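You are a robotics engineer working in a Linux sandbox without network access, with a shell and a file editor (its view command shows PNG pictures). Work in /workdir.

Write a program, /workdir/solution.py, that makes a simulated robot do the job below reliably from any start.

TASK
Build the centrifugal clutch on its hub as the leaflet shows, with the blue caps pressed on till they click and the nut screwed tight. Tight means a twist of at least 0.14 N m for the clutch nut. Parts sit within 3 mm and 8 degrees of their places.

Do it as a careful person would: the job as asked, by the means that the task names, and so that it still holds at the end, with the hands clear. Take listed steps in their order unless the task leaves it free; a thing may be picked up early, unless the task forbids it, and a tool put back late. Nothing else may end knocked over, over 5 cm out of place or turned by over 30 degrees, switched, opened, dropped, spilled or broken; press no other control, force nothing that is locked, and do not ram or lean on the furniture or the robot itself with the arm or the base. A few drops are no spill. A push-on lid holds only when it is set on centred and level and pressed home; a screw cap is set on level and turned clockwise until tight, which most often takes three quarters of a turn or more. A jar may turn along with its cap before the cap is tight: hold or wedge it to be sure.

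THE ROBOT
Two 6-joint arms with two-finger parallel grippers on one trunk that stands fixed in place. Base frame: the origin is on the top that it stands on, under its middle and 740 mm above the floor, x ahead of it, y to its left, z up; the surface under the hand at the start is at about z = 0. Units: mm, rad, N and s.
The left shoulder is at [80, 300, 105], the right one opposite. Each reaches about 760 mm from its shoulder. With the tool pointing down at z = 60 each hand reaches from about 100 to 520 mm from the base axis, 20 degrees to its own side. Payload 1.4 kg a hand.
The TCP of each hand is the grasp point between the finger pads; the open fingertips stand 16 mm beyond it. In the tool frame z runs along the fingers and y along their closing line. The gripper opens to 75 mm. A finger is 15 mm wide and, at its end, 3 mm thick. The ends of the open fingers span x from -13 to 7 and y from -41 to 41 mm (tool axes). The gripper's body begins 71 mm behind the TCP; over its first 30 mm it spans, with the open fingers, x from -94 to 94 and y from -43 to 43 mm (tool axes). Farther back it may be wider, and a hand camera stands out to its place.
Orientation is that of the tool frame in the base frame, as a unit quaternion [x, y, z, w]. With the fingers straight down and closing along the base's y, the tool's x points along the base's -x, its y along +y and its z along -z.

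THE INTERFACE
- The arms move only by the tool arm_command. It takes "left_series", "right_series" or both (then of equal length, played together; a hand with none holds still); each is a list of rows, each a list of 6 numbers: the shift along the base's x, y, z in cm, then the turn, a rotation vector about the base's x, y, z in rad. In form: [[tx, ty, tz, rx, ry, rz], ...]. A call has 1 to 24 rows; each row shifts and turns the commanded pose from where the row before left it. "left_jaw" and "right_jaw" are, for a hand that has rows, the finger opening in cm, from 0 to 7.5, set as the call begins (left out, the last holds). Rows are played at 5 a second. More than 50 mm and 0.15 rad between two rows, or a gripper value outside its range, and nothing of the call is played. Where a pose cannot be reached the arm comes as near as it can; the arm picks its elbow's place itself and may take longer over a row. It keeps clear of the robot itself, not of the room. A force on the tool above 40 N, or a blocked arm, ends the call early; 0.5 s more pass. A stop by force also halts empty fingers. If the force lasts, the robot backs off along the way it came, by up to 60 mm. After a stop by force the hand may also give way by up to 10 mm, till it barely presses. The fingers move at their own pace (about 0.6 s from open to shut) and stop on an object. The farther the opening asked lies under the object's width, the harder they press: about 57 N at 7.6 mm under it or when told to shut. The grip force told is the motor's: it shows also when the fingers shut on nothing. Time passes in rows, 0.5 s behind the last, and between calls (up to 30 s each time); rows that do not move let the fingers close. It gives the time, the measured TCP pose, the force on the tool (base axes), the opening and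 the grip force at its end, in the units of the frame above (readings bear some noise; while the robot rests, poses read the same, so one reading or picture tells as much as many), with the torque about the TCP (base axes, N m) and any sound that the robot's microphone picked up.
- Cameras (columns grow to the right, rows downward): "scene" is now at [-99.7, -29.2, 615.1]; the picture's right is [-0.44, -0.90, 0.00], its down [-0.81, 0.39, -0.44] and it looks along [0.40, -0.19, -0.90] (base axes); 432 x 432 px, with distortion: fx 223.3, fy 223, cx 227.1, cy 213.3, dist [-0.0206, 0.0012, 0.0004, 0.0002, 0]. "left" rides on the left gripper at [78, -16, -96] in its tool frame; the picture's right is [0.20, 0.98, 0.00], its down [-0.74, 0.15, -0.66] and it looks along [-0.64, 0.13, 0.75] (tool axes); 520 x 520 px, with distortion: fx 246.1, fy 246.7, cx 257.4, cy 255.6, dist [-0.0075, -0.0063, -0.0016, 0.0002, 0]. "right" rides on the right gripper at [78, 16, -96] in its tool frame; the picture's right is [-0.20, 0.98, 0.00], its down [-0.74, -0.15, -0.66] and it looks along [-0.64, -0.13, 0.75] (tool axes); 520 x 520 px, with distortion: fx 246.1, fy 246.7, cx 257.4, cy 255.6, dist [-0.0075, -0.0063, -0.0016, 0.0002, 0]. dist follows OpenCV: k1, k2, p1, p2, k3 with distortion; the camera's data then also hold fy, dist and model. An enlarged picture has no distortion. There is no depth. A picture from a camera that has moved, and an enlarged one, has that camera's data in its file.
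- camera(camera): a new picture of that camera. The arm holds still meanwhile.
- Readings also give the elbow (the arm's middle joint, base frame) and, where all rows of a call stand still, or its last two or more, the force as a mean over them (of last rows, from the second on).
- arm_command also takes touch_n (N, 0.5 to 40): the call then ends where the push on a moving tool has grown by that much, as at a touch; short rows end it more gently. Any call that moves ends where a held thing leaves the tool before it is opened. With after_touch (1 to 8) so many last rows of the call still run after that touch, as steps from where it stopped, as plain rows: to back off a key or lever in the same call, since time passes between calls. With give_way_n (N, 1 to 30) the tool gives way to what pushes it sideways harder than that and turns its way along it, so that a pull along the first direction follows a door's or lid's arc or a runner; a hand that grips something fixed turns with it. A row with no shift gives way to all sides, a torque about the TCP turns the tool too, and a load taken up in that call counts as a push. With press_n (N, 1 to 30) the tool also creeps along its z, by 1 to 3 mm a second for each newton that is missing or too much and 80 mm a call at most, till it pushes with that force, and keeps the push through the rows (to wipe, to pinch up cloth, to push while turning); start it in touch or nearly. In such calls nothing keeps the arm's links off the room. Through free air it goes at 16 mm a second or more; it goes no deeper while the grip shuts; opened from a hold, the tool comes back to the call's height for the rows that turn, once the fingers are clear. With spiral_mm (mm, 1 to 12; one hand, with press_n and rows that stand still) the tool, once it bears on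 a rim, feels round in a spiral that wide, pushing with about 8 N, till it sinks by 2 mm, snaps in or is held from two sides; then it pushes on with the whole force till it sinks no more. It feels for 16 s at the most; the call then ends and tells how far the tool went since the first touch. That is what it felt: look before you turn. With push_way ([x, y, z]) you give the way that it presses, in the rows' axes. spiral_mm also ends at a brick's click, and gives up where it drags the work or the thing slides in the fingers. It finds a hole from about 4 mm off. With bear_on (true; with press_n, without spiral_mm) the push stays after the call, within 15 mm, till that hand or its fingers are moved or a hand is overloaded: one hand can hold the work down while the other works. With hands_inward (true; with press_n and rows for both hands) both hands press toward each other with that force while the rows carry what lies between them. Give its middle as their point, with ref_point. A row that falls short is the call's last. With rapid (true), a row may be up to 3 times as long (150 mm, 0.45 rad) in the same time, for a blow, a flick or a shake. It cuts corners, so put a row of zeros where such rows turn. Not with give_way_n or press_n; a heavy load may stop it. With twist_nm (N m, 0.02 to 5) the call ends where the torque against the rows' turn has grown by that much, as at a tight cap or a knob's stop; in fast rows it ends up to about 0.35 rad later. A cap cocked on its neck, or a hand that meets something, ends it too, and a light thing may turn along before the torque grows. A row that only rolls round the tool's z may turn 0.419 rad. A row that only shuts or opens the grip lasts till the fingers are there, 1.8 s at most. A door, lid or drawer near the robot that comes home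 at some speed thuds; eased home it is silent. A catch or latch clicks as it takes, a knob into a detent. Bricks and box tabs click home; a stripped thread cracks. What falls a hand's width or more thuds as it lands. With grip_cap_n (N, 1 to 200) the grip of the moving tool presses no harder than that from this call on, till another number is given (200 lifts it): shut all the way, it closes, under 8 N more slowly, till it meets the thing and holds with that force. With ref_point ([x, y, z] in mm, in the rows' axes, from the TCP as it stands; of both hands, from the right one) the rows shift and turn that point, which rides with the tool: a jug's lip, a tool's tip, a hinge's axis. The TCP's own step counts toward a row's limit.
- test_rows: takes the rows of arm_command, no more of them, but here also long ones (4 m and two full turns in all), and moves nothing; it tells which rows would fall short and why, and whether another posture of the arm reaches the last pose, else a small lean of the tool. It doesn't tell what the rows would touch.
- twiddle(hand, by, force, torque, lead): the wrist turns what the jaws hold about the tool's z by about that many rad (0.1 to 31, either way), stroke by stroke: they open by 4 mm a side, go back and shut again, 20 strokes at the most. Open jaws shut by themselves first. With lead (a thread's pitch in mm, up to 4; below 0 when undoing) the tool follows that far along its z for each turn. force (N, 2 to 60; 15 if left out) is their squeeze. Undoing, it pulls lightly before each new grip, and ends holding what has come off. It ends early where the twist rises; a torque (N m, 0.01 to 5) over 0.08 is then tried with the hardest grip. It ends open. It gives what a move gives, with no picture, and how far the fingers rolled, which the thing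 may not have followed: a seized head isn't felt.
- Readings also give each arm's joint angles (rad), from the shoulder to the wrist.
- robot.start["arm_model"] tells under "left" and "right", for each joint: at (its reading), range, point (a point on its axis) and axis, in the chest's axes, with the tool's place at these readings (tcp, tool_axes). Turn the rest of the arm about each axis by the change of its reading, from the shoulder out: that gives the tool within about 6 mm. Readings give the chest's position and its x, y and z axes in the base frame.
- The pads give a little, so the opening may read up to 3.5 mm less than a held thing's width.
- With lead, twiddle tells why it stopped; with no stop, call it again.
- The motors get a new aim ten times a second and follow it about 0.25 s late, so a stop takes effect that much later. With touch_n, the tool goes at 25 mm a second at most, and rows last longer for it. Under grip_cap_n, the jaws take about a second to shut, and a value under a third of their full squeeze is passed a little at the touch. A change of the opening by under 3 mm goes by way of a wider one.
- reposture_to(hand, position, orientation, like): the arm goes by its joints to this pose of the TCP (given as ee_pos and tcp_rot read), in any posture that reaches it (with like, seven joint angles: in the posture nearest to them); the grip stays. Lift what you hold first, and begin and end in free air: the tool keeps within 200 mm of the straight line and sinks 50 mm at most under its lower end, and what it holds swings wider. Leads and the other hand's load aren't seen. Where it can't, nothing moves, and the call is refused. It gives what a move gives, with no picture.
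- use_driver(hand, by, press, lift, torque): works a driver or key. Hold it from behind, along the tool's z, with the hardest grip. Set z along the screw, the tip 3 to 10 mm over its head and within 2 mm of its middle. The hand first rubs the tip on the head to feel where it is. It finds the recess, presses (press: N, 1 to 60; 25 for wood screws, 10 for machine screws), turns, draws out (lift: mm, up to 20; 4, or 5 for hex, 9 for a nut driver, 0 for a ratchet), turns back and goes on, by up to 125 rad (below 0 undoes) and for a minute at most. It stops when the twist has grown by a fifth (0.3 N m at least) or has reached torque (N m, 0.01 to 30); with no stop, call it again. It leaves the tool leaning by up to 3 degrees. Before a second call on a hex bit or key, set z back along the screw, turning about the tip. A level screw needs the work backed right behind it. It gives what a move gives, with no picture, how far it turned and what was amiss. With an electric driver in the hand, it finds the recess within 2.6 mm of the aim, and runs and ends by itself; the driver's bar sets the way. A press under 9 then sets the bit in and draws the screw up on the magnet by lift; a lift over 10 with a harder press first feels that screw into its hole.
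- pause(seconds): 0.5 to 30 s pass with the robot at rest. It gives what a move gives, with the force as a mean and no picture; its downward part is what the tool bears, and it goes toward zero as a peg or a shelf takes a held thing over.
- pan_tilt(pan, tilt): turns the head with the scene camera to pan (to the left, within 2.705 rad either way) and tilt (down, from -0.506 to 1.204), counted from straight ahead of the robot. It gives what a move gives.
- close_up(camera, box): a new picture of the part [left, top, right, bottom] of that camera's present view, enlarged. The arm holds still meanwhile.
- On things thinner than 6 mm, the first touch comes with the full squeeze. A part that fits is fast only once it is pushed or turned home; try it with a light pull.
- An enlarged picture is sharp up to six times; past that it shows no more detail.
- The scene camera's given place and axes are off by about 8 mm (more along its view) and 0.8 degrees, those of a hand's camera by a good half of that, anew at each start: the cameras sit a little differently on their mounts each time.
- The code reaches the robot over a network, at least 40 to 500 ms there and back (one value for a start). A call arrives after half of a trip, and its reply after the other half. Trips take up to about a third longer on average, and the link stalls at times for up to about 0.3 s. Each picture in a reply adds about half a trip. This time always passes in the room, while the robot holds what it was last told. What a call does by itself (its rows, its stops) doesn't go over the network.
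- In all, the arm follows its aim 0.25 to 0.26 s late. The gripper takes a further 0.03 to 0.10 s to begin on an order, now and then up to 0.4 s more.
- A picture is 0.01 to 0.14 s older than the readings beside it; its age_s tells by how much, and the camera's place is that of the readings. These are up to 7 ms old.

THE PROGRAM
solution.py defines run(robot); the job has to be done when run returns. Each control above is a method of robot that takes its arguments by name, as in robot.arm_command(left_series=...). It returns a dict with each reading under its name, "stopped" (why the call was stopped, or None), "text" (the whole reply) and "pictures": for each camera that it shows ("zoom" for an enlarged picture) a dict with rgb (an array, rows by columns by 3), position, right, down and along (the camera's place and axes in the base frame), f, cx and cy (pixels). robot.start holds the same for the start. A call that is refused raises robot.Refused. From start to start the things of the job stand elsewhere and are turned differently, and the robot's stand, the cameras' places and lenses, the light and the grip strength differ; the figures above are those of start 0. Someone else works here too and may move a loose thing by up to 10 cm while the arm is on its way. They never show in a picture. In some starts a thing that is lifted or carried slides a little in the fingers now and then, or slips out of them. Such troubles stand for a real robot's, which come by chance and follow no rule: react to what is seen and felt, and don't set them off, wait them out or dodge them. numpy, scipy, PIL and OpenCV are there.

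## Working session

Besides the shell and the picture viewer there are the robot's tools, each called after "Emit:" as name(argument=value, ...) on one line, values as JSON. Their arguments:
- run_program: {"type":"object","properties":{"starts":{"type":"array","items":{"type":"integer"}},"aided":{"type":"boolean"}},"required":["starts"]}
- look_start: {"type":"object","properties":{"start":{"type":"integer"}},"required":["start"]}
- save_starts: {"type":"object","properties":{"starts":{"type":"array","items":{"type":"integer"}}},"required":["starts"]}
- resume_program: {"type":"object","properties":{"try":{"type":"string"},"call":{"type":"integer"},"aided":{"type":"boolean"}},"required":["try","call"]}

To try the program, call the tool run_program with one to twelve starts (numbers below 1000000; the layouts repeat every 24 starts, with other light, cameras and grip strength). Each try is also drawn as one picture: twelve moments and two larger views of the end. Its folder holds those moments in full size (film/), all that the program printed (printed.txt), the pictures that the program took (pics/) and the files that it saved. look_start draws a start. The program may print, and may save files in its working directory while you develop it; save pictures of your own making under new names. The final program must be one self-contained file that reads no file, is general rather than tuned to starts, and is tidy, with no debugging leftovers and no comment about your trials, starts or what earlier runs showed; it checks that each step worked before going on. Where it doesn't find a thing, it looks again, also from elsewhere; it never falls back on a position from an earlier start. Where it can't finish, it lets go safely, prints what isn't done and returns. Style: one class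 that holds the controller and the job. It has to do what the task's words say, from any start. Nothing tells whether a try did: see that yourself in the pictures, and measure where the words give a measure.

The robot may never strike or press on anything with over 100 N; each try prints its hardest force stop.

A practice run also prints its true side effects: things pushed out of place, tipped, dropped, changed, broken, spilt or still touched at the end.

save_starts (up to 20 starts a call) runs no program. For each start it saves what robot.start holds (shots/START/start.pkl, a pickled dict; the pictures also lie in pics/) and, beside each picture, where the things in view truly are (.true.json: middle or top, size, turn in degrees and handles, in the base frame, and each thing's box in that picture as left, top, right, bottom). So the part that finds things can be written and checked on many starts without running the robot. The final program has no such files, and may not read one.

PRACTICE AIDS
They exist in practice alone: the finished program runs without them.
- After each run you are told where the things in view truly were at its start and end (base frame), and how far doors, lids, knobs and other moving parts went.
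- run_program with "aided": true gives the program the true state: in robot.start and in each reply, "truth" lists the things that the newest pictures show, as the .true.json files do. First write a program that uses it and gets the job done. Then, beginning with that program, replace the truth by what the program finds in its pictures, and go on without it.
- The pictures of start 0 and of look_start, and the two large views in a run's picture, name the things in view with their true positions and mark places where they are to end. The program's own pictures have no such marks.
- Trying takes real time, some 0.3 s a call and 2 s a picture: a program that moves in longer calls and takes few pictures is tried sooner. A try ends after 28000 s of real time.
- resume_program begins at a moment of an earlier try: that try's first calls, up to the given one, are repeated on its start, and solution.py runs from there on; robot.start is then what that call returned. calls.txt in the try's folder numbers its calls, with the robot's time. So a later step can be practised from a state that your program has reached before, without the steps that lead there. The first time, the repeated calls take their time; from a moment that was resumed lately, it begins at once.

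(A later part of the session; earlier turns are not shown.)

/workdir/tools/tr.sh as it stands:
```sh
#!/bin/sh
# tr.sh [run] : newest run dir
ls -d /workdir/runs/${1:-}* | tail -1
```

```bash
cd /workdir && ls && ls -d */052* 2>/dev/null | head -20; cat tools/sh.sh; wc -l src/*.py
```

```text
ba0.pkl
data
pics
runs
shots
solution.py
src
start0
tools
view
runs/052_start144
runs/052_start147
runs/052_start149
runs/052_start150
runs/052_start152
runs/052_start153
runs/052_start154
runs/052_start155
runs/052_start157
runs/052_start159
runs/052_start172
runs/052_start196
#!/bin/sh
grep -v -E "^[0-9]+ (sight [0-9.]+ 0.(5[5-9]|[6789])|pick|lag|load 0.(5[89]|[6789])|settled|grip|lowered|pressed|fingers 0.[789]|jig 0.[789]|PLAN [a-z]+ [0-3]\.|stroke [0-9]+ (10|9[5-9])|TEXT arm_command heard: snap)" $(/workdir/tools/tr.sh $1)/trace.txt | awk '$2=="CK"{next} $2=="INSPECT"{printf "%s:%s%s %s %s ", $1,$3,$4,$5,$6; n=1; next} {if(n)print ""; n=0; print}' | cut -c1-600
   380 src/a_geom.py
   281 src/b_models.py
   114 src/c_arm.py
   219 src/d_survey.py
   928 src/e_job.py
  1922 total
```

```bash
cd /workdir && cat src/e_job.py
```

```text
# ---------------------------------------------------------------- the job

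HEAD_TILT = 1.1
LEANS = range(-24, 33, 8)
NUT_LEAN = 7
NUT_GRASP = KINDS["nut"].grips[0] @ leaning(NUT_LEAN * DEG)


class ClutchBuilder:
    """Steers the two arms by their cameras and builds the clutch."""

    def __init__(self, robot):
        self.robot = robot
        self.reading = robot.start
        self.arms = [self.new_arm(side) for side in ARM_FEET]
        self.hub = self.head = self.area = None
        self.floors, self.fixtures = [], []
        self.fitted, self.loose, self.runners_up = [], [], []
        self.mishaps, self.mirages = [], []
        self.heard = ""
        self.unsure = False
        self.unchecked_seat = None
        self.relays = 0

    def new_arm(self, side):
        arm = Record(side=side, foot=ARM_FEET[side], error=USUAL_ERROR.copy(), doubt=np.diag(ERROR_SPREAD ** 2),
                     play=0.0, view=make_view(self.robot.start["pictures"][side]), part=None, grasp=None,
                     width=0, shut=False, resting=False, knows_hub=False)
        arm.aim = self.read_tool(arm)
        arm.mount = inv(arm.view.pose) @ arm.aim
        arm.joints = joints_for(arm.foot, arm.aim)
        return arm

    # ------------------------------------------------------------ moving

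    def read_tool(self, arm):
        turn = Rotation.from_quat(self.reading[arm.side + "_tcp_rot"])
        return pose(turn.as_matrix(), self.reading[arm.side + "_ee_pos"])

    def tool(self, arm):
        return true_tool(arm, joints_for(arm.foot, self.read_tool(arm)), arm.error)

    def opening(self, arm):
        return self.reading[arm.side + "_opening"]

    def take_reading(self, arm, reading):
        """What was learnt about one posture fades as the arm leaves it."""
        self.reading, arm.resting = reading, False
        self.heard += "".join(line for line in reading["text"].splitlines() if "heard" in line)
        joints = joints_for(arm.foot, self.read_tool(arm))
        arm.play = np.clip(arm.play - joints[0] + arm.joints[0], -BACKLASH, BACKLASH)
        kept = np.r_[np.ones(18), np.full(6, np.exp(-0.03 - norm(joints - arm.joints) / 0.8))]
        arm.error = arm.error * kept
        arm.doubt = arm.doubt * np.outer(kept, kept) + np.diag(ERROR_SPREAD ** 2 * (1.00002 - kept ** 2))
        arm.joints = joints

    def play(self, arm, aims, jaw=None, **options):
        """Command these poses, a row each. Returns False if a twist or the arm's reach ended it early."""
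        if jaw is not None:
            options[arm.side + "_jaw"], arm.shut = float(np.clip(jaw, 0, 75)) / 10, jaw == 0
        for first in range(0, len(aims), 24):
            way = [arm.aim, *aims[first:first + 24]]
            self.take_reading(arm, self.robot.arm_command(**{arm.side + "_series": rows_along(way)}, **options))
            arm.aim, stopped = way[-1], self.reading["stopped"]
            if stopped or "out of reach" in self.reading["text"]:
                self.take_up_lag(arm)
                if stopped and not ("twist_nm" in options and "torque" in stopped):
                    raise RuntimeError(f"the {arm.side} arm was stopped: {stopped}")
                return False
        return True

    def take_up_lag(self, arm):
        """Count further moves from where the hand has come to rest."""
        note("lag", step_of(inv(arm.aim) @ self.read_tool(arm)))
        arm.aim = self.read_tool(arm)

    def relax(self, arm):
        """Command the hand to where it is, so that it pushes on nothing."""
        self.play(arm, sweep(arm.foot, joints_for(arm.foot, arm.aim), arm.joints))

    def way_through(self, arm, postures):
        """Poses, a row apart, from the commanded one through these sets of joint angles."""
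        postures = [joints_for(arm.foot, arm.aim), *np.clip(postures, *JOINT_RANGE)]
        return np.array([arm.aim] + [T for a, b in zip(postures, postures[1:]) for T in sweep(arm.foot, a, b)])

    def is_allowed(self, arm, postures):
        """Whether the robot would go this way. It is asked where the way leads near its body."""
        way = self.way_through(arm, postures)
        if body_gap(arm, joints_for(arm.foot, way), self.opening(arm)).min() > 35:
            return True
        rows = rows_along(way[np.linspace(0, len(way) - 1, min(len(way), 25)).round().astype(int)])
        return "fall short" not in self.robot.test_rows(**{arm.side + "_series": rows})["text"]

    def glide(self, arm, postures, **options):
        """Move through these sets of joint angles, easing into the last."""
        way = self.way_through(arm, postures)
        nearly = way[-1] @ nudge(0.25 * step_of(inv(way[-1]) @ way[-2]))
        return self.play(arm, [*way[1:-1], nearly, way[-1], way[-1]], **options)

    def slide(self, arm, by, pace):
        """Shift the commanded pose by so much, no farther than pace in a row."""
        shares = np.r_[np.linspace(0, 1, int(norm(by) / pace) + 2)[1:], 1]
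        self.play(arm, [shift(*by * share) @ arm.aim for share in shares])

    def settle(self, arm, point, goal, within, tries=6):
        """Ease the sticking joints on till a point of the tool is at its goal."""
        for _ in range(tries):
            off = goal - apply(self.tool(arm), point)
            if norm(off * [1, 1, 0.5]) < within:
                return
            self.play(arm, [shift(*np.clip(0.8 * off, -4, 4)) @ arm.aim])

    def blocks(self, without=None):
        """Everything that stands on the floors."""
        parts = [part for part in self.loose + self.fitted if part is not without]
        return self.fixtures + [each for part in parts for each in part_blocks(part)]

    def route(self, arm, target, spare):
        """Postures that lead up, across and down to a tool pose, no higher than it takes to stay clear."""
        balls, blocks = hand_balls(self.opening(arm)), self.floors + self.blocks(arm.part)
        if arm.part:
            sort = KINDS[arm.part.name]
            load = apply(inv(arm.grasp), sort.form.edges[::5, :3])
            balls = np.r_[balls, np.c_[load, np.full(len(load), 2 + sort.sag)]]
        ends, routes = (self.tool(arm), target), []
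        for height in min(T[2, 3] for T in ends) + np.arange(0, 260, 15):
            climbs = [max(height - T[2, 3], 0) for T in ends]
            up, down = (ladder(arm, T, T[2, 3] + np.linspace(0, climb, int(climb / 35 + 1.99)), spare)
                        for T, climb in zip(ends, climbs))
            across = np.linspace(up[-1], down[-1], int(norm(up[-1] - down[-1]) / 0.06) + 2)
            room = min(clearance(true_tool(arm, across, arm.error), balls, blocks).min() - 16,
                       body_gap(arm, across, self.opening(arm)).min() / 20 - 0.5)
            routes.append(Record(cost=-room, postures=up[1:] + down[::-1]))
            if room > 0 and self.is_allowed(arm, routes[-1].postures):
                return routes[-1].postures
        routes = [route.postures for route in sorted(routes, key=lambda route: route.cost)[:5]]
        return next((postures for postures in routes if self.is_allowed(arm, postures)), routes[0])

    def travel(self, arm, target, **options):
        arrived = any(self.glide(arm, self.route(arm, target, spare), **options) for spare in (0.01, 0.07, 0.15))
        lag = step_of(inv(arm.aim) @ self.read_tool(arm))
        if not arrived or norm(lag[:3]) > (28 if arm.part else 18) or norm(lag[3:]) > 6 * DEG:
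            note("LAG", lag)
            self.relax(arm)
            self.mishaps.append(target)
            raise RuntimeError(f"the {arm.side} arm does not get to its goal")
        self.take_up_lag(arm)

    def rise(self, arm, *heights):
        T = self.tool(arm)
        self.glide(arm, ladder(arm, T, T[2, 3] + np.array(heights)))

    def rest(self, but=None):
        """Lift the arms out of each other's way and out of the head's view."""
        for arm in self.arms:
            if arm is not but and not arm.resting:
                self.travel(arm, true_tool(arm, REST, arm.error))
                arm.resting = True

    # ------------------------------------------------------------ looking with a hand

    def enlarge(self, camera, whole, pixels):
        """A close-up of the part of a camera's view that holds these pixels."""
        full = len(whole.rgb)
        low, high = np.clip([pixels.min(0), pixels.max(0)], 0, full)
        size = int(np.clip((high - low).max(), np.ceil(full / 6), full))
        left, top = np.clip((low + high - size) / 2, 0, full - size).astype(int).tolist()
        reply = self.robot.close_up(camera=camera, box=[left, top, left + size, top + size])
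        return make_view(reply["pictures"]["zoom"])

    def hand_view(self, arm, form, T, margin):
        """A close-up of a shape at T (camera frame)."""
        points = apply(T, form.edges[:, :3])
        pixels = project(arm.view, np.r_[points - margin * (X + Y), points + margin * (X + Y)])
        return self.enlarge(arm.side, arm.view, pixels)

    def hand(self, arm):
        """The shape of the hand and its pose before its own camera."""
        opening = self.opening(arm)
        return shape(hulls=[*both_fingers(FINGER_TIP, opening), *both_fingers(FINGER_ROOT, opening), PALM]), arm.mount

    def mask_hand(self, arm, view):
        for hull in self.hand(arm)[0].hulls:
            corners = cv2.convexHull(np.int32(project(view, apply(arm.mount, hull))))
            cv2.polylines(cv2.fillConvexPoly(view.masked, corners, 1), [corners], True, 1, int(view.f / 100) + 1)

    def find_fingers(self, arm):
        """Learn from the open fingertips how the camera sits on the hand."""
        fingers = shape(hulls=both_fingers(FINGER_TIP, self.opening(arm)))
        view = self.enlarge(arm.side, arm.view, project(arm.view, arm.mount[:3, 3]) + [[-105], [105]])
        found = locate(view, fingers, [shift(0, 0, depth) @ arm.mount for depth in range(-14, 15, 2)],
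                       12, 0.5, [5, 5, 5, 0.003, 0.003, 0.003])
        trace(view, "fingers", fingers, found, arm.mount)
        if found.score > 0.5:
            arm.mount = found.pose

    def sight(self, arm, form, where, spread, grain, others, turns, least):
        """Find a shape that should be at where, within spread, and correct the arm's error by it.

        Returns its pose, or None if it is not seen there.
        """
        read = joints_for(arm.foot, self.read_tool(arm))

        def expected(error):
            return arm.mount @ inv(true_tool(arm, read, error)) @ where

        guess = expected(arm.error)
        slope = np.array([step_of(inv(guess) @ expected(arm.error + step)) for step in np.eye(24) * 1e-4]).T / 1e-4
        doubt = slope @ arm.doubt @ slope.T + np.diag(np.square(spread))
        vague = np.sqrt(np.linalg.eigvalsh(doubt[:3, :3])[-1])
        radius = 3 * vague + 3
        view = self.hand_view(arm, form, guess, radius)
        self.mask_hand(arm, view)
        others = [(other, guess @ inv(where) @ T) for other, T in others]
        if arm.part:
            others.append((KINDS[arm.part.name].form, arm.mount @ inv(arm.grasp)))
        depths = np.arange(-int(vague / 2.5), int(vague / 2.5) + 1) * 5
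        guesses = [shift(*unit(guess[:3, 3]) * depth) @ guess @ spin(turn) for depth in depths for turn in turns]
        leeway = 2 * doubt + np.diag([1, 1, 1, 1e-4, 1e-4, 1e-4])
        found = locate(view, form, guesses, radius, grain, leeway, others, keep=4)
        if len(turns) > 3:
            reach = 2 * grain * view.f / guess[2, 3]
            found = best(fit(view, form, found.pose @ spin(turn), leeway, reach, others) for turn in turns)
            period = len(turns) * (turns[1] - turns[0])
            found.pose = found.pose @ spin(-period * np.round(rotvec(inv(guess) @ found.pose)[2] / period))
            found = fit(view, form, found.pose, leeway, 3, others)
        trace(view, "sight %.1f" % vague, form, found, guess, others)
        if found.score < least or found.shown < (0.03 if form is HUB else 0.08):
            return None
        gain = arm.doubt @ slope.T @ np.linalg.solve(np.eye(6) + found.info @ doubt, found.info)
        arm.error = arm.error + gain @ step_of(inv(guess) @ found.pose)
        arm.doubt = arm.doubt - gain @ slope @ arm.doubt
        arm.doubt = (arm.doubt + arm.doubt.T) / 2
        return true_tool(arm, read, arm.error) @ inv(arm.mount) @ found.pose

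    def built(self, base, without=None):
        return [(base, self.hub)] + [(KINDS[part.name].form, part.pose) for part in self.fitted if part is not without]

    def sight_hub(self, arm, *covers):
        """Correct the arm's error by the hub. A first, wide search also goes by the large parts on it."""
        form, others = HUB, []
        for part in (*self.fitted, *covers):
            if part.name in ("plate", "drum") and not arm.knows_hub:
                form = join(form, lifted(KINDS[part.name].form, part.pose[2, 3]))
            else:
                others.append((KINDS[part.name].form, part.pose))
        spread = [0.1, 0.1, 0.2, 0.002, 0.002, 0.002]
        turns, least = ([0], 0.45) if arm.knows_hub else (np.array([-3, 0, 3]) * DEG, 0.6)
        if self.sight(arm, form, self.hub, spread, 1.5, others, turns, least) is None:
            arm.doubt, arm.knows_hub = np.diag(ERROR_SPREAD ** 2), False
            raise RuntimeError(f"the {arm.side} hand does not find the hub")
        arm.knows_hub = True

    def sight_part(self, arm, part, spread, any_turn=False):
        """Measure the pose of a part that should be within spread of where it was. Returns whether it is seen."""
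        sort, folds = KINDS[part.name], len(KINDS[part.name].turns)
        any_turn = any_turn and 1 < folds < ROUND and upright(part)
        turns = (fractions(60 // folds | 1, 1) - 0.5) * 2 * np.pi / folds if any_turn else [0]
        yaw = 0.3 if any_turn else 1e-3 if folds == ROUND else 0.05
        lean = 0.1 if tipping(part.pose) == 90 or part.name == "washer" else 0.03
        spread = [spread, spread, min(spread, 3) if upright(part) else spread, lean, lean, yaw]
        least = 0.38 if part.name == "damper" else 0.48  # black rubber has faint edges
        seen = self.sight(arm, sort.form, part.pose, spread, sort.grain, self.built(SPINDLE, part), turns, least)
        if seen is not None:
            part.pose = seen
        return seen is not None

    def is_reversed(self, arm, cap):
        """Whether from near by a cap has its closed end the other way round. If so, its pose is put right."""
        guess, flip = arm.mount @ inv(self.tool(arm)) @ cap.pose, pose(rot(X * np.pi), KINDS["cap"].height * Z)
        view = self.hand_view(arm, CAP, guess, 11)
        self.mask_hand(arm, view)
        kept, flipped = (locate(view, CAP, [T], 11, 0.4, [1, 1, 1, 0.03, 0.03, 1e-3]) for T in (guess, guess @ flip))
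        note("ends", kept.score, flipped.score)
        if flipped.score < max(kept.score + 0.06, 0.65):
            return False
        cap.pose, cap.merit, cap.by_hand = cap.pose @ flip, flipped.score, True
< truncated lines 280-647 >
...p_n=200)
        self.rise(arm, 6, 14, 30)
        self.take_up_lag(arm)

    def load_foot(self, arm):
        """The middle of the held part's foot, in the tool frame."""
        return apply(inv(arm.grasp), KINDS[arm.part.name].foot)

    def lower_to(self, arm, height, beyond, within):
        """Lower the held part to a height; where it catches, ease it round under a light push."""
        point = self.load_foot(arm)
        above = apply(self.tool(arm), point)
        aimed = apply(true_tool(arm, joints_for(arm.foot, arm.aim), arm.error), point)
        self.slide(arm, (height - beyond - aimed[2]) * Z, 5)
        for radius in (5, 7.5, None):
            note("lowered", height, apply(self.tool(arm), point)[2], self.reading[arm.side + "_ft_force"], self.opening(arm))
            self.check_grip(arm)
            foot = apply(self.tool(arm), point)
            if foot[2] < height + within:
                return norm((foot - above)[:2]) < 7
            if radius:
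                circle = [shift(*polar(radius, angle), 0) @ arm.aim for angle in np.arange(12) * np.pi / 4]
                self.play(arm, circle + [arm.aim])
        return False

    def hover(self, arm, seat, height):
        """Hold the part level and right above its seat, with its foot at a height."""
        above = shift(0, 0, height - seat[2, 3]) @ seat
        for _ in range(3):
            T = above @ arm.grasp
            self.glide(arm, ladder(arm, T, np.linspace(self.tool(arm)[2, 3], T[2, 3], 3)))
            self.sight_load(arm)
            self.sight_hub(arm)
            askew = norm(rotvec(inv(above @ arm.grasp) @ self.tool(arm)))
            if askew < DEG:
                break
        if askew > 4 * DEG:
            raise RuntimeError(f"the {arm.side} arm cannot hold the {arm.part.name} level over its seat")
        self.settle(arm, self.load_foot(arm), apply(above, KINDS[arm.part.name].foot), 0.6)
        note("settled", step_of(inv(above) @ self.tool(arm) @ inv(arm.grasp)))

    def set_down(self, arm, place, grasp):
        """Stand the held part on the bench, with the hand as it is in that grasp."""
        part, target = arm.part, self.best_turn(arm, place, grasp, 15) @ grasp
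        sag = KINDS[part.name].sag
        self.travel(arm, shift(0, 0, 18 + sag) @ target)
        self.check_grip(arm)
        self.slide(arm, (target[2, 3] - self.tool(arm)[2, 3] - 4 - sag / 2) * Z, 6)
        note("SETDOWN", angle_between((self.tool(arm) @ inv(arm.grasp))[:3, 2], Z) / DEG, lowest(Record(name=part.name, pose=self.tool(arm) @ inv(arm.grasp))), self.tool(arm)[2, :3], self.reading[arm.side + "_ft_force"])
        self.let_go(arm, arm.width + 11)
        self.remember(part.name, place, 1 if upright(part) and not self.unsure else SURE)

    def put_on(self, plan):
        """Lower the held part onto its seat, let it go and see how it sits."""
        arm, part, step = plan.arm, plan.part, STEPS[plan.part.name]
        height, nut = plan.place[2, 3], part.name == "nut"
        lift = KINDS[part.name].sag - height
        seat = self.stroke(arm)[0] if nut else self.best_turn(arm, plan.place, arm.grasp, step.entries[0] + 4 + lift)
        high = shift(0, 0, SHAFT_TOP + 14 + lift) @ seat @ arm.grasp
        self.travel(arm, raised(arm, high, high[2, 3]))
        if KINDS[part.name].span > 30:
            self.sight_load(arm)
        self.check_grip(arm)
        self.sight_hub(arm)
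        self.heard, self.unchecked_seat = "", self.free_seats(part.name)[plan.index]
        for nearer in (0, 0, 1.5, -1.5):  # a camera judges worst how far away a thing is
            self.hover(arm, shift(*nearer * unit(high[:2, 0]), 0) @ seat, step.entries[0] + 2.5)
            if self.start_thread(arm) if nut else all(self.lower_to(arm, entry - 4, 6, 0.5) for entry in step.entries):
                break
            self.rise(arm, 0, 10)
        else:
            raise RuntimeError(f"the {part.name} does not go on")
        if not nut:
            self.lower_to(arm, height + step.short, 7, 3)
        self.let_go(arm, arm.width + (3 if part.name == "shoe" else 5))  # inside a shoe, a finger is near the shaft
        if not self.inspect(arm, part.name):
            raise RuntimeError(f"the {part.name} is not seen on its seat")

    def inspect(self, arm, name):
        """Look for a part on the seat last worked at. It counts as fitted if it sits right, and else as still loose."""
        seat, leeway = self.unchecked_seat, STEPS[name].short * (name == "nut")
        right = Record(name=name, pose=self.hub @ STEPS[name].seats[seat], seat=seat, clicked=self.clicked())
        part = Record(name=name, pose=shift(0, 0, leeway) @ right.pose)
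        self.sight_hub(arm, right)
        if not self.sight_part(arm, part, 2.5, any_turn=name != "plate"):
            return False
        if name == "washer" and any(self.sight_part(arm, each, 0.5) for each in self.fitted if each.name == "bearing"):
            return False  # a washer would hide the bearing: that was the drum's boss
        off, self.unchecked_seat = middle(part) - middle(right), None
        note("INSPECT", name, off, angle_between(part.pose[:3, 2], Z) / DEG)
        if norm(off[:2]) < 5 and off[2] < 4 + leeway and part.pose[2, 2] > np.cos(7 * DEG):
            right.pose = part.pose if name == "nut" else right.pose
            self.fitted.append(right)
        else:
            self.remember(name, part.pose, 1)
        return True

    # ------------------------------------------------------------ the caps and the nut

    def clicked(self):
        """Whether a cap was heard to snap on, and not to pop off again."""
        return max(self.heard.rfind("snap"), self.heard.rfind("click")) > self.heard.rfind("pop")

    def press_cap(self, cap):
        """Press a cap with the shut fingertips till it clicks, or firmly if it has clicked before."""
        targets = cap.pose @ turns_of(ROUND) @ leaning(0, (KINDS["cap"].height + 5) * Z)
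        arm = min(self.arms, key=lambda arm: self.pose_costs(arm, targets, 3, 6, cap).min() + arm.resting)
        self.take_over(arm)
        target, self.heard = targets[self.pose_costs(arm, targets, 3, 6, cap).argmin()], ""
        self.travel(arm, shift(0, 0, 6) @ target, jaw=3)
        self.sight_hub(arm)
        self.glide(arm, [joints_to_reach(arm, target)])
        self.settle(arm, BETWEEN_TIPS, apply(target, BETWEEN_TIPS), 1)
        idle = self.reading[arm.side + "_ft_force"][2]
        for _ in range(10):
            self.slide(arm, -7 * Z, 3)
            note("pressed", step_of(inv(target) @ self.tool(arm)), self.reading[arm.side + "_ft_force"])
            if self.clicked() or abs(self.reading[arm.side + "_ft_force"][2] - idle) > (12 if cap.clicked else 20):
                break
        self.rise(arm, 0, 10, 20)
        cap.clicked |= self.clicked()
        if not cap.clicked:
            raise RuntimeError("a cap has not clicked")
        return True

    def turn_nut(self, arm, seats, height, **options):
        """Lead the fingers through these turns of the nut, with its foot at a height."""
        joints = joints_to_reach(arm, shift(0, 0, height - seats[0][2, 3]) @ seats @ arm.grasp)
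        return self.play(arm, [tool_at(arm.foot, each) for each in np.clip(joints, *JOINT_RANGE)], **options)

    def start_thread(self, arm):
        """Set the nut on the shaft, give it a first turn, and try with a light pull whether it has caught."""
        stroke = self.stroke(arm)
        stroke = stroke[norm((stroke @ arm.grasp - self.tool(arm))[:, :3, 0]).argmin():]
        top = stroke[0][2, 3] + STEPS["nut"].short
        self.lower_to(arm, top, 4, 1.5)
        if self.turn_nut(arm, stroke, top - 4, twist_nm=0.3):
            self.slide(arm, 12 * Z, 6)
            note("pulled", apply(self.tool(arm), self.load_foot(arm))[2], self.reading[arm.side + "_ft_force"])
            if apply(self.tool(arm), self.load_foot(arm))[2] < top + 3.5:
                return True
        done = norm((stroke @ arm.grasp - self.tool(arm))[:, :3, 0]).argmin()
        self.turn_nut(arm, stroke[done::-1], top + 6)
        return False

    def tighten(self, nut):
        """Run the nut down stroke by stroke till it stands firm against the wrist."""
        arm = self.screwing_arm()
        self.take_over(arm)
        stroke, arm.grasp = self.stroke(arm), NUT_GRASP
        self.travel(arm, raised(arm, stroke[0] @ arm.grasp, SHAFT_TOP + 42))
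        self.play(arm, [arm.aim], jaw=32, grip_cap_n=200)
        self.sight_hub(arm)
        self.glide(arm, ladder(arm, stroke[0] @ arm.grasp, nut.pose[2, 3] + np.array([36, 28, 21])))
        at, limit, idle = 0, 0.25, 0.05
        for _ in range(40):
            self.sight_part(arm, nut, 1, any_turn=True)
            height = np.clip(nut.pose[2, 3], stroke[0][2, 3], stroke[0][2, 3] + 8) - PITCH / 2
            start = np.abs(wrap(heading(stroke[:12, :2, 0].T) - heading(nut.pose[:, 0]), np.pi / 3)).argmin()
            back = np.linspace(at, start, abs(at - start) // 4 + 2).round().astype(int)
            self.turn_nut(arm, stroke[[*back[1:], start]], height, rapid=True)
            self.take_up_lag(arm)
            self.turn_nut(arm, stroke[[start]], height, jaw=0)
            if abs(self.opening(arm) - KINDS["nut"].width) > 4:
                raise RuntimeError("the nut is not between the fingers")
            tight = False
            if self.turn_nut(arm, stroke[start + 1:], height, twist_nm=limit):
                idle = self.reading[arm.side + "_torque"][2]
            else:
                self.play(arm, [self.hub @ spin(-turn * DEG) @ inv(self.hub) @ arm.aim for turn in (3.5, 7, 7, 7)])
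                tight, limit = self.reading[arm.side + "_torque"][2] - idle > TIGHT, min(limit + 0.03, 0.4)
            note("stroke", start, nut.pose[2, 3], self.opening(arm), idle, self.reading[arm.side + "_torque"][2], self.reading[arm.side + "_ft_force"])
            nut.pose = pose(self.tool(arm) @ inv(arm.grasp), apply(self.hub, height * Z))
            if tight:
                self.let_go(arm, 32)
                if height > stroke[0][2, 3] + 4:
                    raise RuntimeError("the nut binds above its seat")
                return True
            self.play(arm, [arm.aim], jaw=32)
            at = norm((stroke - nut.pose)[:, :3, 0]).argmin()
        raise RuntimeError("the nut does not get tight")

    # ------------------------------------------------------------ the whole job

    def clear_hands(self):
        """Set down what a hand still holds, and open fingers that are shut on something."""
        for arm in self.arms:
            if arm.part and self.opening(arm) > 3:
                arm.width = self.opening(arm) + 1
                places = self.free_places(arm.part.name, tipping(arm.part.pose))
                puts = np.array(places)[:, None] @ KINDS[arm.part.name].turns @ arm.grasp
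                self.set_down(arm, places[self.pose_costs(arm, puts, arm.width, 15).min(1).argmin()], arm.grasp)
            elif not arm.resting:
                self.let_go(arm, 20)

    def insist(self, action, *arguments, tries):
        """Repeat an action till it has worked. After a mishap, clear the hands and trust nothing seen before."""
        for _ in range(tries):
            try:
                if self.unsure:
                    self.clear_hands()
                if action(*arguments):
                    self.mishaps, self.relays, self.unsure = [], 0, False
                    return True
            except (RuntimeError, ValueError, IndexError, cv2.error, self.robot.Refused) as trouble:
                print(f"Trying again: {trouble}.")
                note("TROUBLE", trouble)
                self.mishaps += [self.tool(arm) for arm in self.arms if not arm.resting]
                self.unsure = True
        return False

    def free_up(self, part):
        """Draw a part that no hand can take away from there, or else have a closer look at it."""
        plan = self.plan_drag(part) if part.by_hand or part.merit > PLAIN else cheapest([])
        if plan.cost < np.inf:
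            self.drag(plan)
        elif not part.by_hand:
            part.merit = SURE
        else:
            self.forget(part)
            self.mirages.append(part)
            raise RuntimeError(f"no hand gets at a {part.name}")

    def fit_one(self, name, left):
        """Do the next thing that it takes to fit a part of this kind. Returns whether only so many seats are left."""
        if self.unchecked_seat is not None:
            point = apply(self.hub @ STEPS[name].seats[self.unchecked_seat], KINDS[name].middle)
            arm = self.nearest_arm(point)
            self.look_at(arm, point)
            self.inspect(arm, name)
            self.unchecked_seat = None
        if len(self.free_seats(name)) > left:
            parts, self.unsure = self.seek(name), False
            plan = direct = self.plan_fitting(parts)
            if direct.cost > 4:
                plan = cheapest([direct, self.plan_relay(parts, 0), self.plan_relay(parts, 90)])
            note("PLAN", name, direct.cost, plan.cost)
            if plan.cost == np.inf:
                self.free_up(parts[0])
            elif self.pick(plan):
                if plan is direct:
                    self.put_on(plan)
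                else:
                    self.relays += upright(plan.part)
                    self.set_down(plan.arm, plan.place, plan.arm.grasp if upright(plan.part) else plan.putting)
        return len(self.free_seats(name)) <= left

    def build(self):
        """Follow the leaflet. Returns what is not done."""
        if not self.insist(self.find_hub, tries=3):
            return ["the hub was not found, so nothing is built"]
        for name in STEPS:
            for left in reversed(range(len(self.free_seats(name)))):
                checkpoint(self)
                if not self.insist(self.fit_one, name, left, tries=16):
                    return self.shortcomings()
                if name == "cap":
                    self.insist(self.press_cap, self.fitted[-1], tries=3)
        checkpoint(self)
        tight = self.insist(self.tighten, self.fitted[-1], tries=4)
        return self.shortcomings() + ["the nut is not screwed tight"] * (not tight)

    def shortcomings(self):
        return ([f"{len(self.free_seats(name))} x {name} not fitted" for name in STEPS if self.free_seats(name)] +
                ["a cap was not heard to click" for part in self.fitted if part.name == "cap" and not part.clicked])

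    def withdraw(self):
        self.rest()
        return True

    def run(self):
        for arm in self.arms:
            self.find_fingers(arm)
        undone = self.build()
        if not self.insist(self.withdraw, tries=6):
            undone.append("the hands are not clear")
        note("UNDONE", str(undone))
        print("Not done: " + "; ".join(undone) + "." if undone else "The clutch is built.")


def run(robot):
    ClutchBuilder(robot).run()
```

```bash
cd /workdir && sed -n 278,650p src/e_job.py
```

```text
            return False
        cap.pose, cap.merit, cap.by_hand = cap.pose @ flip, flipped.score, True
        return True

    def sight_load(self, arm):
        """Measure how the part sits between the fingers."""
        sort, guess = KINDS[arm.part.name], arm.mount @ inv(arm.grasp)
        self.check_grip(arm)
        view = self.hand_view(arm, sort.form, guess, 6)
        yaw = 1e-3 if len(sort.turns) == ROUND else 0.05
        spread, hand = [2, 2, 2, 0.03, 0.03, yaw], [self.hand(arm)]
        found = locate(view, sort.form, [guess], 7, sort.grain, spread, hand)
        if found.score < 0.65:
            pivot = arm.mount @ shift(-2, 0, 10)
            turns = [0] if len(sort.turns) == ROUND else range(-12, 13, 4)
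            guesses = [pivot @ pose(rot(np.array([0, nod, turn]) * DEG)) @ inv(pivot) @ guess
                       for nod in range(-20, 21, 5) for turn in turns]
            again = locate(view, sort.form, guesses, 7, sort.grain, spread, hand, keep=6)
            found = again if again.score > found.score + 0.08 else found
        trace(view, "load", sort.form, found, guess, [self.hand(arm)])
        if found.score < 0.45:
            raise RuntimeError(f"the {arm.part.name} does not sit right in the fingers")
        arm.grasp = inv(found.pose) @ arm.mount

    def look_at(self, arm, point):
        """Bring a hand to where its camera sees a point, a little from the side and from as near as is safe."""
        eye = inv(arm.mount)[:3, 3]
        poses = np.array([shift(*point) @ turn @ pose(leaning(lean * DEG)) @ shift(*-eye - far * GAZE)
                          for far in (220, 270, 330, 400, 480) for lean in range(-20, 51, 10) for turn in turns_of(18)])
        rays = riding(poses, eye[None]) - point
        blocks = self.floors + self.blocks()
        costs = self.pose_costs(arm, poses, self.opening(arm), 10) + norm(rays[:, 0]) / 100
        costs += 3 * np.abs(np.arccos(unit(rays)[:, 0, 2]) - 25 * DEG)
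        costs += 9 * (clearance(poses, hand_balls(self.opening(arm)), blocks) < 35)
        costs += 3 * (gaps(point + rays * np.linspace(0.1, 1, 16)[:, None], blocks).min(1) < 0)
        self.rest(but=arm)
        self.travel(arm, poses[costs.argmin()])

    def take_over(self, arm):
        """Make room for an arm, and let it learn its error from the hub if it has not yet."""
        self.rest(but=arm)
        if not arm.knows_hub:
            self.look_at(arm, apply(self.hub, DISC_TOP * Z))
            self.sight_hub(arm)

    def nearest_arm(self, point):
        return min(self.arms, key=lambda arm: norm(arm.foot - point))

    # ------------------------------------------------------------ finding the jig and the parts

    def whole_view(self, camera):
        return make_view(self.robot.camera(camera=camera)["pictures"][camera])

    def tiled_view(self, camera, whole, points, stride):
        """A sharp picture of these points, put together from close-ups so many pixels apart."""
        pixels = project(whole, apply(inv(whole.pose), points))
        pixels = pixels[in_picture(whole, pixels)]
        if not len(pixels):
            raise RuntimeError(f"the {camera} camera does not see the bench")
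        corners = np.unique((pixels - pixels.min(0)) // stride, axis=0) * stride + pixels.min(0)
        return stitch(whole, [self.enlarge(camera, whole, corner + [[-3], [stride + 3]]) for corner in corners])

    def find_hub(self):
        """Turn the head to the hub, and learn from the jig how the head's camera truly stands over the bench."""
        self.rest()
        for pan in (0, -0.6, 0.6, -1.2, 1.2):
            self.robot.pan_tilt(pan=pan, tilt=HEAD_TILT)
            near = red_middle(self.whole_view("scene"))
            if near is None:
                continue
            self.robot.pan_tilt(pan=float(heading(near + 400 * X)), tilt=HEAD_TILT)
            around = np.mgrid[-360:361:30, -360:361:30, 0:1].reshape(3, -1).T
            view = self.tiled_view("scene", self.whole_view("scene"), near + around[norm(around) < 360], 100)
            found = find_jig(view, near)
            trace(view, "jig", JIG, found, found.pose)
            if found.score > 0.6:
                self.hub = on_bench(view.pose @ found.pose)
                self.head = view.pose = self.hub @ inv(found.pose)
                scenery = scenery_blocks(find_leaflet(view, self.hub), self.hub)
                self.area = work_area(self.hub, scenery)
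                self.floors, self.fixtures = jig_blocks(self.hub)
                self.fixtures += scenery
                return True
        raise RuntimeError("the hub is nowhere to be seen")

    def free_seats(self, name):
        taken = [part.seat for part in self.fitted if part.name == name]
        return [seat for seat in range(len(STEPS[name].seats)) if seat not in taken]

    def bench_colour(self, whole):
        bare = self.area[gaps(self.area, self.floors[1:]) > 10]
        pixels = project(whole, apply(inv(whole.pose), bare))
        pixels = np.r_[pixels[in_sight(whole, bare, self.blocks())], [whole.lens[:2, 2]]]
        return np.median(sample(whole.smooth, pixels[None])[0], 0)

    def rank(self, parts):
        """Of each kind, believe in as many of these parts as the clutch still lacks."""
        self.loose, self.runners_up = [], []
        for part in apart(parts):
            lacking = len(self.free_seats(part.name)) > sum(each.name == part.name for each in self.loose)
            (self.loose if lacking else self.runners_up).append(part)

    def remember(self, name, T, merit):
        self.rank(self.loose + self.runners_up + [Record(name=name, pose=T, merit=merit, by_hand=merit > SURE)])

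    def forget(self, part):
        self.loose = [each for each in self.loose if each is not part]
        self.runners_up = [each for each in self.runners_up if each is not part]

    def doubts(self, part):
        """How often a hand has looked at this part in vain."""
        return sum(each.name == part.name and overlap(part, each) for each in self.mirages)

    def survey(self):
        """Look for all loose parts with the head. Returns which points of the work area it sees."""
        self.rest()
        whole = self.whole_view("scene")
        whole.pose = self.head
        wanted = {name: len(self.free_seats(name)) for name in STEPS if self.free_seats(name)}
        view = self.tiled_view("scene", whole, self.area, 66)
        found = find_parts(view, wanted, self.area, self.floors, self.built(JIG), self.bench_colour(whole))
        for part in found:
            part.by_hand, part.merit = False, part.merit - 0.15 * self.doubts(part)
        self.rank(found + [part for part in self.loose if part.by_hand])
        show(view, self.loose + self.runners_up, self.loose)
        joints = np.array([[tool_at(arm.foot, REST[:count])[:3, 3] for arm in self.arms] for count in range(1, 7)])
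        limbs, eye = np.linspace(joints[:-1], joints[1:], 8).reshape(-1, 1, 3), self.head[:3, 3]
        past_the_arms = (norm(np.cross(limbs - eye, unit(self.area - eye))) > 55).all(0)
        return past_the_arms & in_sight(whole, self.area, self.blocks())

    def survey_by_hand(self, name, point):
        """The same for one kind of part, with a hand's camera and round a point. It may also lie on the clutch."""
        arm = min(self.arms, key=lambda arm: norm(arm.foot - point) + 60 * arm.resting)
        self.take_over(arm)
        self.look_at(arm, point)
        whole, patch = self.whole_view(arm.side), norm(self.area - point) < 170
        whole.pose = self.tool(arm) @ inv(arm.mount)
        view = self.tiled_view(arm.side, whole, self.area[patch], 200)
        self.mask_hand(arm, whole)
        self.mask_hand(arm, view)
        clutch = solid_blocks(SPINDLE, self.hub) + [each for part in self.fitted for each in part_blocks(part)]
        floors = self.floors + [each for each in clutch if each[3] >= 14]
        built, bench = self.built(JIG), self.bench_colour(whole)
        found = find_parts(view, {name: len(STEPS[name].seats)}, self.area[patch], floors, built, bench)
        seats = apply(self.hub, riding(np.array(STEPS[name].seats), KINDS[name].middle[None])[:, 0])
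        likeliest, found = [part for part in found if norm(seats - middle(part)).min() > 12][:3], []
        for part in likeliest:
            T = inv(whole.pose) @ part.pose
            close = stitch(whole, [self.hand_view(arm, KINDS[name].form, T, 12)])
            self.mask_hand(arm, close)
            again = apart(match_part(close, name, project(close, apply(T, KINDS[name].middle)), floors, built, bench))
            note(None, close, part, again)
            if again:
                T = again[0].pose if again[0].merit > part.merit - 0.2 else part.pose
                found.append(Record(name=name, pose=T, merit=max(again[0].merit, part.merit), by_hand=True))
        if not any(part.merit > SURE for part in found):
            self.mishaps.append(self.tool(arm))
        self.rank(found + [part for part in self.loose + self.runners_up if part.name != name or all(
            norm(middle(part) - middle(each)) > 20 for each in found if each.merit > SURE)])
        show(view, self.loose + self.runners_up, self.loose)
        return patch & in_sight(whole, self.area, self.blocks())

    def seek(self, name):
        """Loose parts of a kind that are known for sure. Till there is one, a hand looks at what is
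        doubtful or tipped, the head looks again, and then the hands look where it is least well seen."""
        chances = np.exp(-(norm(self.area - self.hub[:3, 3]) / 400) ** 2)
        seen = self.survey() if self.unsure else None
        for least in [SURE] * 14 + [*np.linspace(SURE, LIKELY, 8)]:
            parts = [part for part in self.loose + self.runners_up if part.name == name]
            sure = [part for part in parts if (part.merit > least if part.by_hand else
                                               part.merit > SURE and upright(part) and len(self.mishaps) < 2)]
            doubtful = [part for part in parts if part.merit > LIKELY and self.doubts(part) < 3]
            if sure:
                return sure[:len(self.free_seats(name))]
            if doubtful:
                self.forget(doubtful[0])
                self.survey_by_hand(name, middle(doubtful[0]))
                if not any(part.name == name and part.by_hand and part.merit > SURE for part in self.loose):
                    self.mirages.append(doubtful[0])
            elif seen is None:
                seen = self.survey()
            else:
                chances[seen] *= 0.05
                point = self.area[((norm(self.area - self.area[:, None]) < 70) @ chances).argmax()]
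                seen = self.survey_by_hand(name, point) | (norm(self.area - point) < 50)
        raise RuntimeError(f"no {name} is to be seen")

    # ------------------------------------------------------------ planning

    def pose_costs(self, arm, poses, opening, rise, without=None):
        """How awkward each tool pose is: stretched out, near a joint's limit there or rise higher, near things or
        the robot itself, with the camera's view blocked, or like one in which something went wrong."""
        joints = joints_to_reach(arm, poses)
        spare = np.minimum(slack(joints), slack(joints_to_reach(arm, shift(0, 0, rise) @ poses))).min(-1)
        truly = slack(true_joints(arm, shift(0, 0, rise) @ poses)).min(-1)
        costs = np.where((spare > 0.015) & (poses[..., 2, 2] < -0.6), 2 * np.exp(-np.abs(spare) / 0.05), np.inf)
        costs += 0.05 * joints[..., 5] ** 2 + np.clip(3 - 3 * joints[..., 2], 0, 2) + np.clip(-60 * truly, 0, 6)
        fair = np.isfinite(costs)
        if fair.any():
            poses, balls, blocks = poses[fair], hand_balls(opening), self.blocks(without)
            postures = np.array([joints[fair], joints_to_reach(arm, shift(0, 0, 40) @ poses)])
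            sightline = np.c_[np.linspace(BETWEEN_TIPS, inv(arm.mount)[:3, 3], 14)[2:], np.full(12, 6)]
            costs[fair] += (crowding(clearance(poses, balls, blocks) / 2)
                            + crowding((clearance(poses, balls, self.floors) + 2) / 0.7)
                            + crowding(body_gap(arm, postures, opening).min(0) / 8)
                            + np.clip(1 - clearance(poses, sightline, blocks) / 5, 0, 1.5)
                            + sum(2 * np.exp(-(norm(off[:, :2, 3]) / 25) ** 2 - (norm(off[:, :3, 0]) / 0.5) ** 2)
                                  for off in (poses - T for T in self.mishaps)))
        return costs

    def plan(self, arm, part, places, rise, leans=LEANS):
        """The ways for an arm to take a part and set it on one of these places."""
        puts = np.array(places)[:, None] @ KINDS[part.name].turns
        tipped_grasps = end_grasps if tipping(part.pose) == tipping(places[0]) else righting_grasps
        for grasp in upright_grasps(part, leans) if upright(part) else tipped_grasps(part):
            taking = self.pose_costs(arm, part.pose @ grasp.taking, grasp.width + 11, 15, part)
            if np.isfinite(taking).any():
                putting = self.pose_costs(arm, puts @ grasp.putting, grasp.width + 4, rise, part).min(1)
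                for index, place in enumerate(places):
                    yield Record(cost=grasp.cost + taking.min() + putting[index], arm=arm, part=part, index=index,
                                 place=place, taking=grasp.taking[taking.argmin()], putting=grasp.putting,
                                 width=grasp.width)

    def plan_fitting(self, parts):
        """The best way to put one of these parts of a kind on a free seat."""
        name, step = parts[0].name, STEPS[parts[0].name]
        seats = [self.hub @ step.seats[seat] for seat in self.free_seats(name)]
        arms = [self.screwing_arm()] if name == "nut" else self.arms
        rise = step.entries[0] + 4 + KINDS[name].sag - seats[0][2, 3]
        return cheapest(plan for arm in arms for part in parts if upright(part)
                        for plan in self.plan(arm, part, seats, rise, [NUT_LEAN] if name == "nut" else LEANS))

    def plan_relay(self, parts, tipped):
        """The best way to set one of these parts on the bench, standing where it is easy
        to take and fit, or lying where it is easy to stand up."""
        name = parts[0].name
        parts = [part for part in parts if tipping(part.pose) - tipped in (0, 90)]
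        if not parts:
            return cheapest([])
        places, stands = self.free_places(name, tipped), self.free_places(name, 0)
        onward = [cheapest(plan for arm in self.arms for plan in self.plan(arm, there, stands, 15)).cost + 3 if tipped
                  else self.plan_fitting([there]).cost for there in (Record(name=name, pose=place) for place in places)]
        plans = [plan for arm in self.arms for part in parts for plan in self.plan(arm, part, places, 15)]
        for plan in plans:
            plan.cost += min(onward[plan.index], 50) + 1.5 + 2 * self.relays
        return cheapest(plans)

    def plan_drag(self, part):
        """The best way to draw a part, with shut fingertips on its top, toward where a hand can take it."""
        touches = [turn @ pose(rot(Y * lean * DEG)) @ roll @ leaning(0)
                   for turn, lean, roll in product(turns_of(18), (0, 20, 35, 44, 50), turns_of(18))]
        on_lower_corner = [T @ shift(np.clip(30 * T[2, 0], -5, 5), 0, 0) for T in touches]
        touches = shift(*middle(part)[:2], highest(part)) @ np.array(on_lower_corner)
        stands, plans = self.free_places(part.name, 0), []
        blocks = self.blocks(part) + [floor for floor in self.floors if floor[2] > lowest(part) + 4]
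        for arm, way in product(self.arms, 75 * turns_of(12)[:, :3, 0]):
            if gaps(middle(part) * [1, 1, 0] + np.linspace(way / 5, way, 5), blocks).min() > KINDS[part.name].radius:
                there = Record(name=part.name, pose=shift(*way) @ part.pose)
                costs = sum(self.pose_costs(arm, shift(*way * share) @ touches, 3, 10, part) for share in (0, 1))
                costs += min(cheapest(self.plan(arm, there, stands, 15)).cost, 20)
                costs += norm(middle(there) - stands[0][:3, 3]) / 50
                plans.append(Record(cost=costs.min(), arm=arm, part=part, touch=touches[costs.argmin()], way=way))
        return cheapest(plans)

    def free_places(self, name, tipped):
        """Poses for a part on the bare bench, with room round them, that both hands reach."""
        sort = KINDS[name]
        spots = self.area[(self.area[:, 0] > 140) & (norm(self.area - self.hub[:3, 3]) < 310)]
        room = gaps(spots, self.floors[1:] + self.blocks()) - sort.span
        stretch = np.max([norm((spots - arm.foot)[:, :2]) for arm in self.arms], 0)
        merit = np.minimum(room, 50) - np.maximum(stretch - 360, 0) / 4 - 500 * (room < 12)
        first = spots[merit.argmax()]
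        second = spots[np.where(norm(spots - first) > 50, merit, -999).argmax()]
        part = Record(name=name, pose=pose(rot(X * tipped * DEG)) @ shift(*-sort.middle))
        turns = turns_of(12) if tipped else turns_of(8)[:max(8 // len(sort.turns), 1)]
        return [shift(*spot - lowest(part) * Z) @ turn @ part.pose for spot in (first, second) for turn in turns]

    def stroke(self, arm):
        """The nut's seat in turns 5 degrees apart, as far round clockwise as an arm can follow."""
        seats = self.hub @ STEPS["nut"].seats[0] @ np.r_[turns_of(72), turns_of(72)][::-1]
        nut = next((part for part in self.fitted if part.name == "nut"), None)
        costs = self.pose_costs(arm, seats @ NUT_GRASP, 32, 9, nut)
        return max(np.split(seats, np.nonzero(costs > 7)[0]), key=len)[2:-3]

    def screwing_arm(self):
        return max(self.arms, key=lambda arm: len(self.stroke(arm)) - norm(arm.foot - self.hub[:3, 3]) / 20)

    def best_turn(self, arm, place, grasp, rise):
        """Of the turns in which the held part suits a place, the easiest for the arm."""
        places = place @ KINDS[arm.part.name].turns
        costs = [up + self.pose_costs(arm, shift(0, 0, up) @ places @ grasp, arm.width + 4, rise - up, arm.part)
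                 for up in (0, 4, 10)]
        return places[np.min(costs, 0).argmin()]

    # ------------------------------------------------------------ handling parts

    def check_grip(self, arm):
        if abs(self.opening(arm) + 1 - arm.width) > 4:
            raise RuntimeError(f"the {arm.part.name} is not between the fingers")

    def pick(self, plan):
        """Take a part up. Returns False if what the hand learns on its way calls for a new plan."""
        arm, part, sort = plan.arm, plan.part, KINDS[plan.part.name]
        informed = arm.knows_hub
        self.take_over(arm)
        if not informed:
            return False
        grasp, wide = plan.taking, plan.width + 11
        planned = part.pose @ grasp
        above = highest(part) - apply(planned, BETWEEN_TIPS)[2]
        narrower = wide if self.opening(arm) > wide else None
        self.travel(arm, raised(arm, planned, planned[2, 3] + above + 28), jaw=narrower)
        if not self.sight_part(arm, part, 5, any_turn=True):
            self.forget(part)
            raise RuntimeError(f"the {part.name} is not where it was seen")
        target, balls = part.pose @ grasp, hand_balls(wide)
        room = min(clearance(target, balls, self.blocks(part)), clearance(target, balls, self.floors[1:]) - 1)
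        if room < -3 or norm(rotvec(inv(planned) @ target)) > 12 * DEG:
            return False
        if part.name == "cap" and self.is_reversed(arm, part):
            return False
        self.glide(arm, ladder(arm, target, [target[2, 3] + above + 5]), jaw=wide)
        if not self.is_allowed(arm, [joints_to_reach(arm, target)]):
            self.mishaps.append(target)
            return False
        if not self.sight_part(arm, part, 1):
            raise RuntimeError(f"the {part.name} is lost from sight")
        target = part.pose @ grasp
        self.glide(arm, [joints_to_reach(arm, target)])
        self.settle(arm, BETWEEN_TIPS, apply(target, BETWEEN_TIPS), 0.9, 3)
        note("pick", part.name, step_of(inv(target) @ self.tool(arm)))
        if norm((self.tool(arm) - target)[:3, 3]) > 4:
            raise RuntimeError(f"the fingers do not get round the {part.name}")
        arm.part, arm.grasp, arm.width = part, plan.putting if upright(part) else grasp, plan.width
        self.forget(part)
        self.play(arm, [shift(0, 0, -2 * (part.name == "washer")) @ arm.aim], jaw=0, grip_cap_n=sort.force)
        note("grip", self.opening(arm), self.reading[arm.side + "_grip_force"])
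        try:
            self.check_grip(arm)
            self.slide(arm, (14 + sort.sag / 2) * Z, 7)
            self.sight_load(arm)
        except RuntimeError:
            self.glide(arm, [joints_to_reach(arm, target)])
            self.let_go(arm, wide)
            raise
        return True

    def drag(self, plan):
        """Draw a part along the bench. Where it ends up has to be seen afresh."""
        arm, part, expected = plan.arm, plan.part, middle(plan.part)
        self.take_over(arm)
        self.travel(arm, raised(arm, plan.touch, plan.touch[2, 3] + 25), jaw=40)
        self.forget(part)
        if not self.sight_part(arm, part, 5, any_turn=True):
            raise RuntimeError(f"the {part.name} is not where it was seen")
        above = shift(*middle(part) - expected + 3 * Z) @ plan.touch
        self.glide(arm, [joints_to_reach(arm, above)], jaw=1)
        self.settle(arm, BETWEEN_TIPS, apply(above, BETWEEN_TIPS), 1.5)
        note("DRAG", step_of(inv(above) @ self.tool(arm)), plan.way)
        shares = np.r_[0, 0, np.linspace(0, 1, 12)]
        self.glide(arm, [joints_to_reach(arm, shift(*plan.way * share - 16 * Z) @ above) for share in shares])
        self.rise(arm, 5, 15, 35)
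        self.unsure = True

    def let_go(self, arm, opening):
        """Take the load off the fingers, open them and draw them up."""
        arm.part = None
        self.relax(arm)
        if arm.shut:
            self.play(arm, [arm.aim] * 2, jaw=max(opening, self.opening(arm) + 4), grip_cap_n=200)
        self.rise(arm, 6, 14, 30)
        self.take_up_lag(arm)
```

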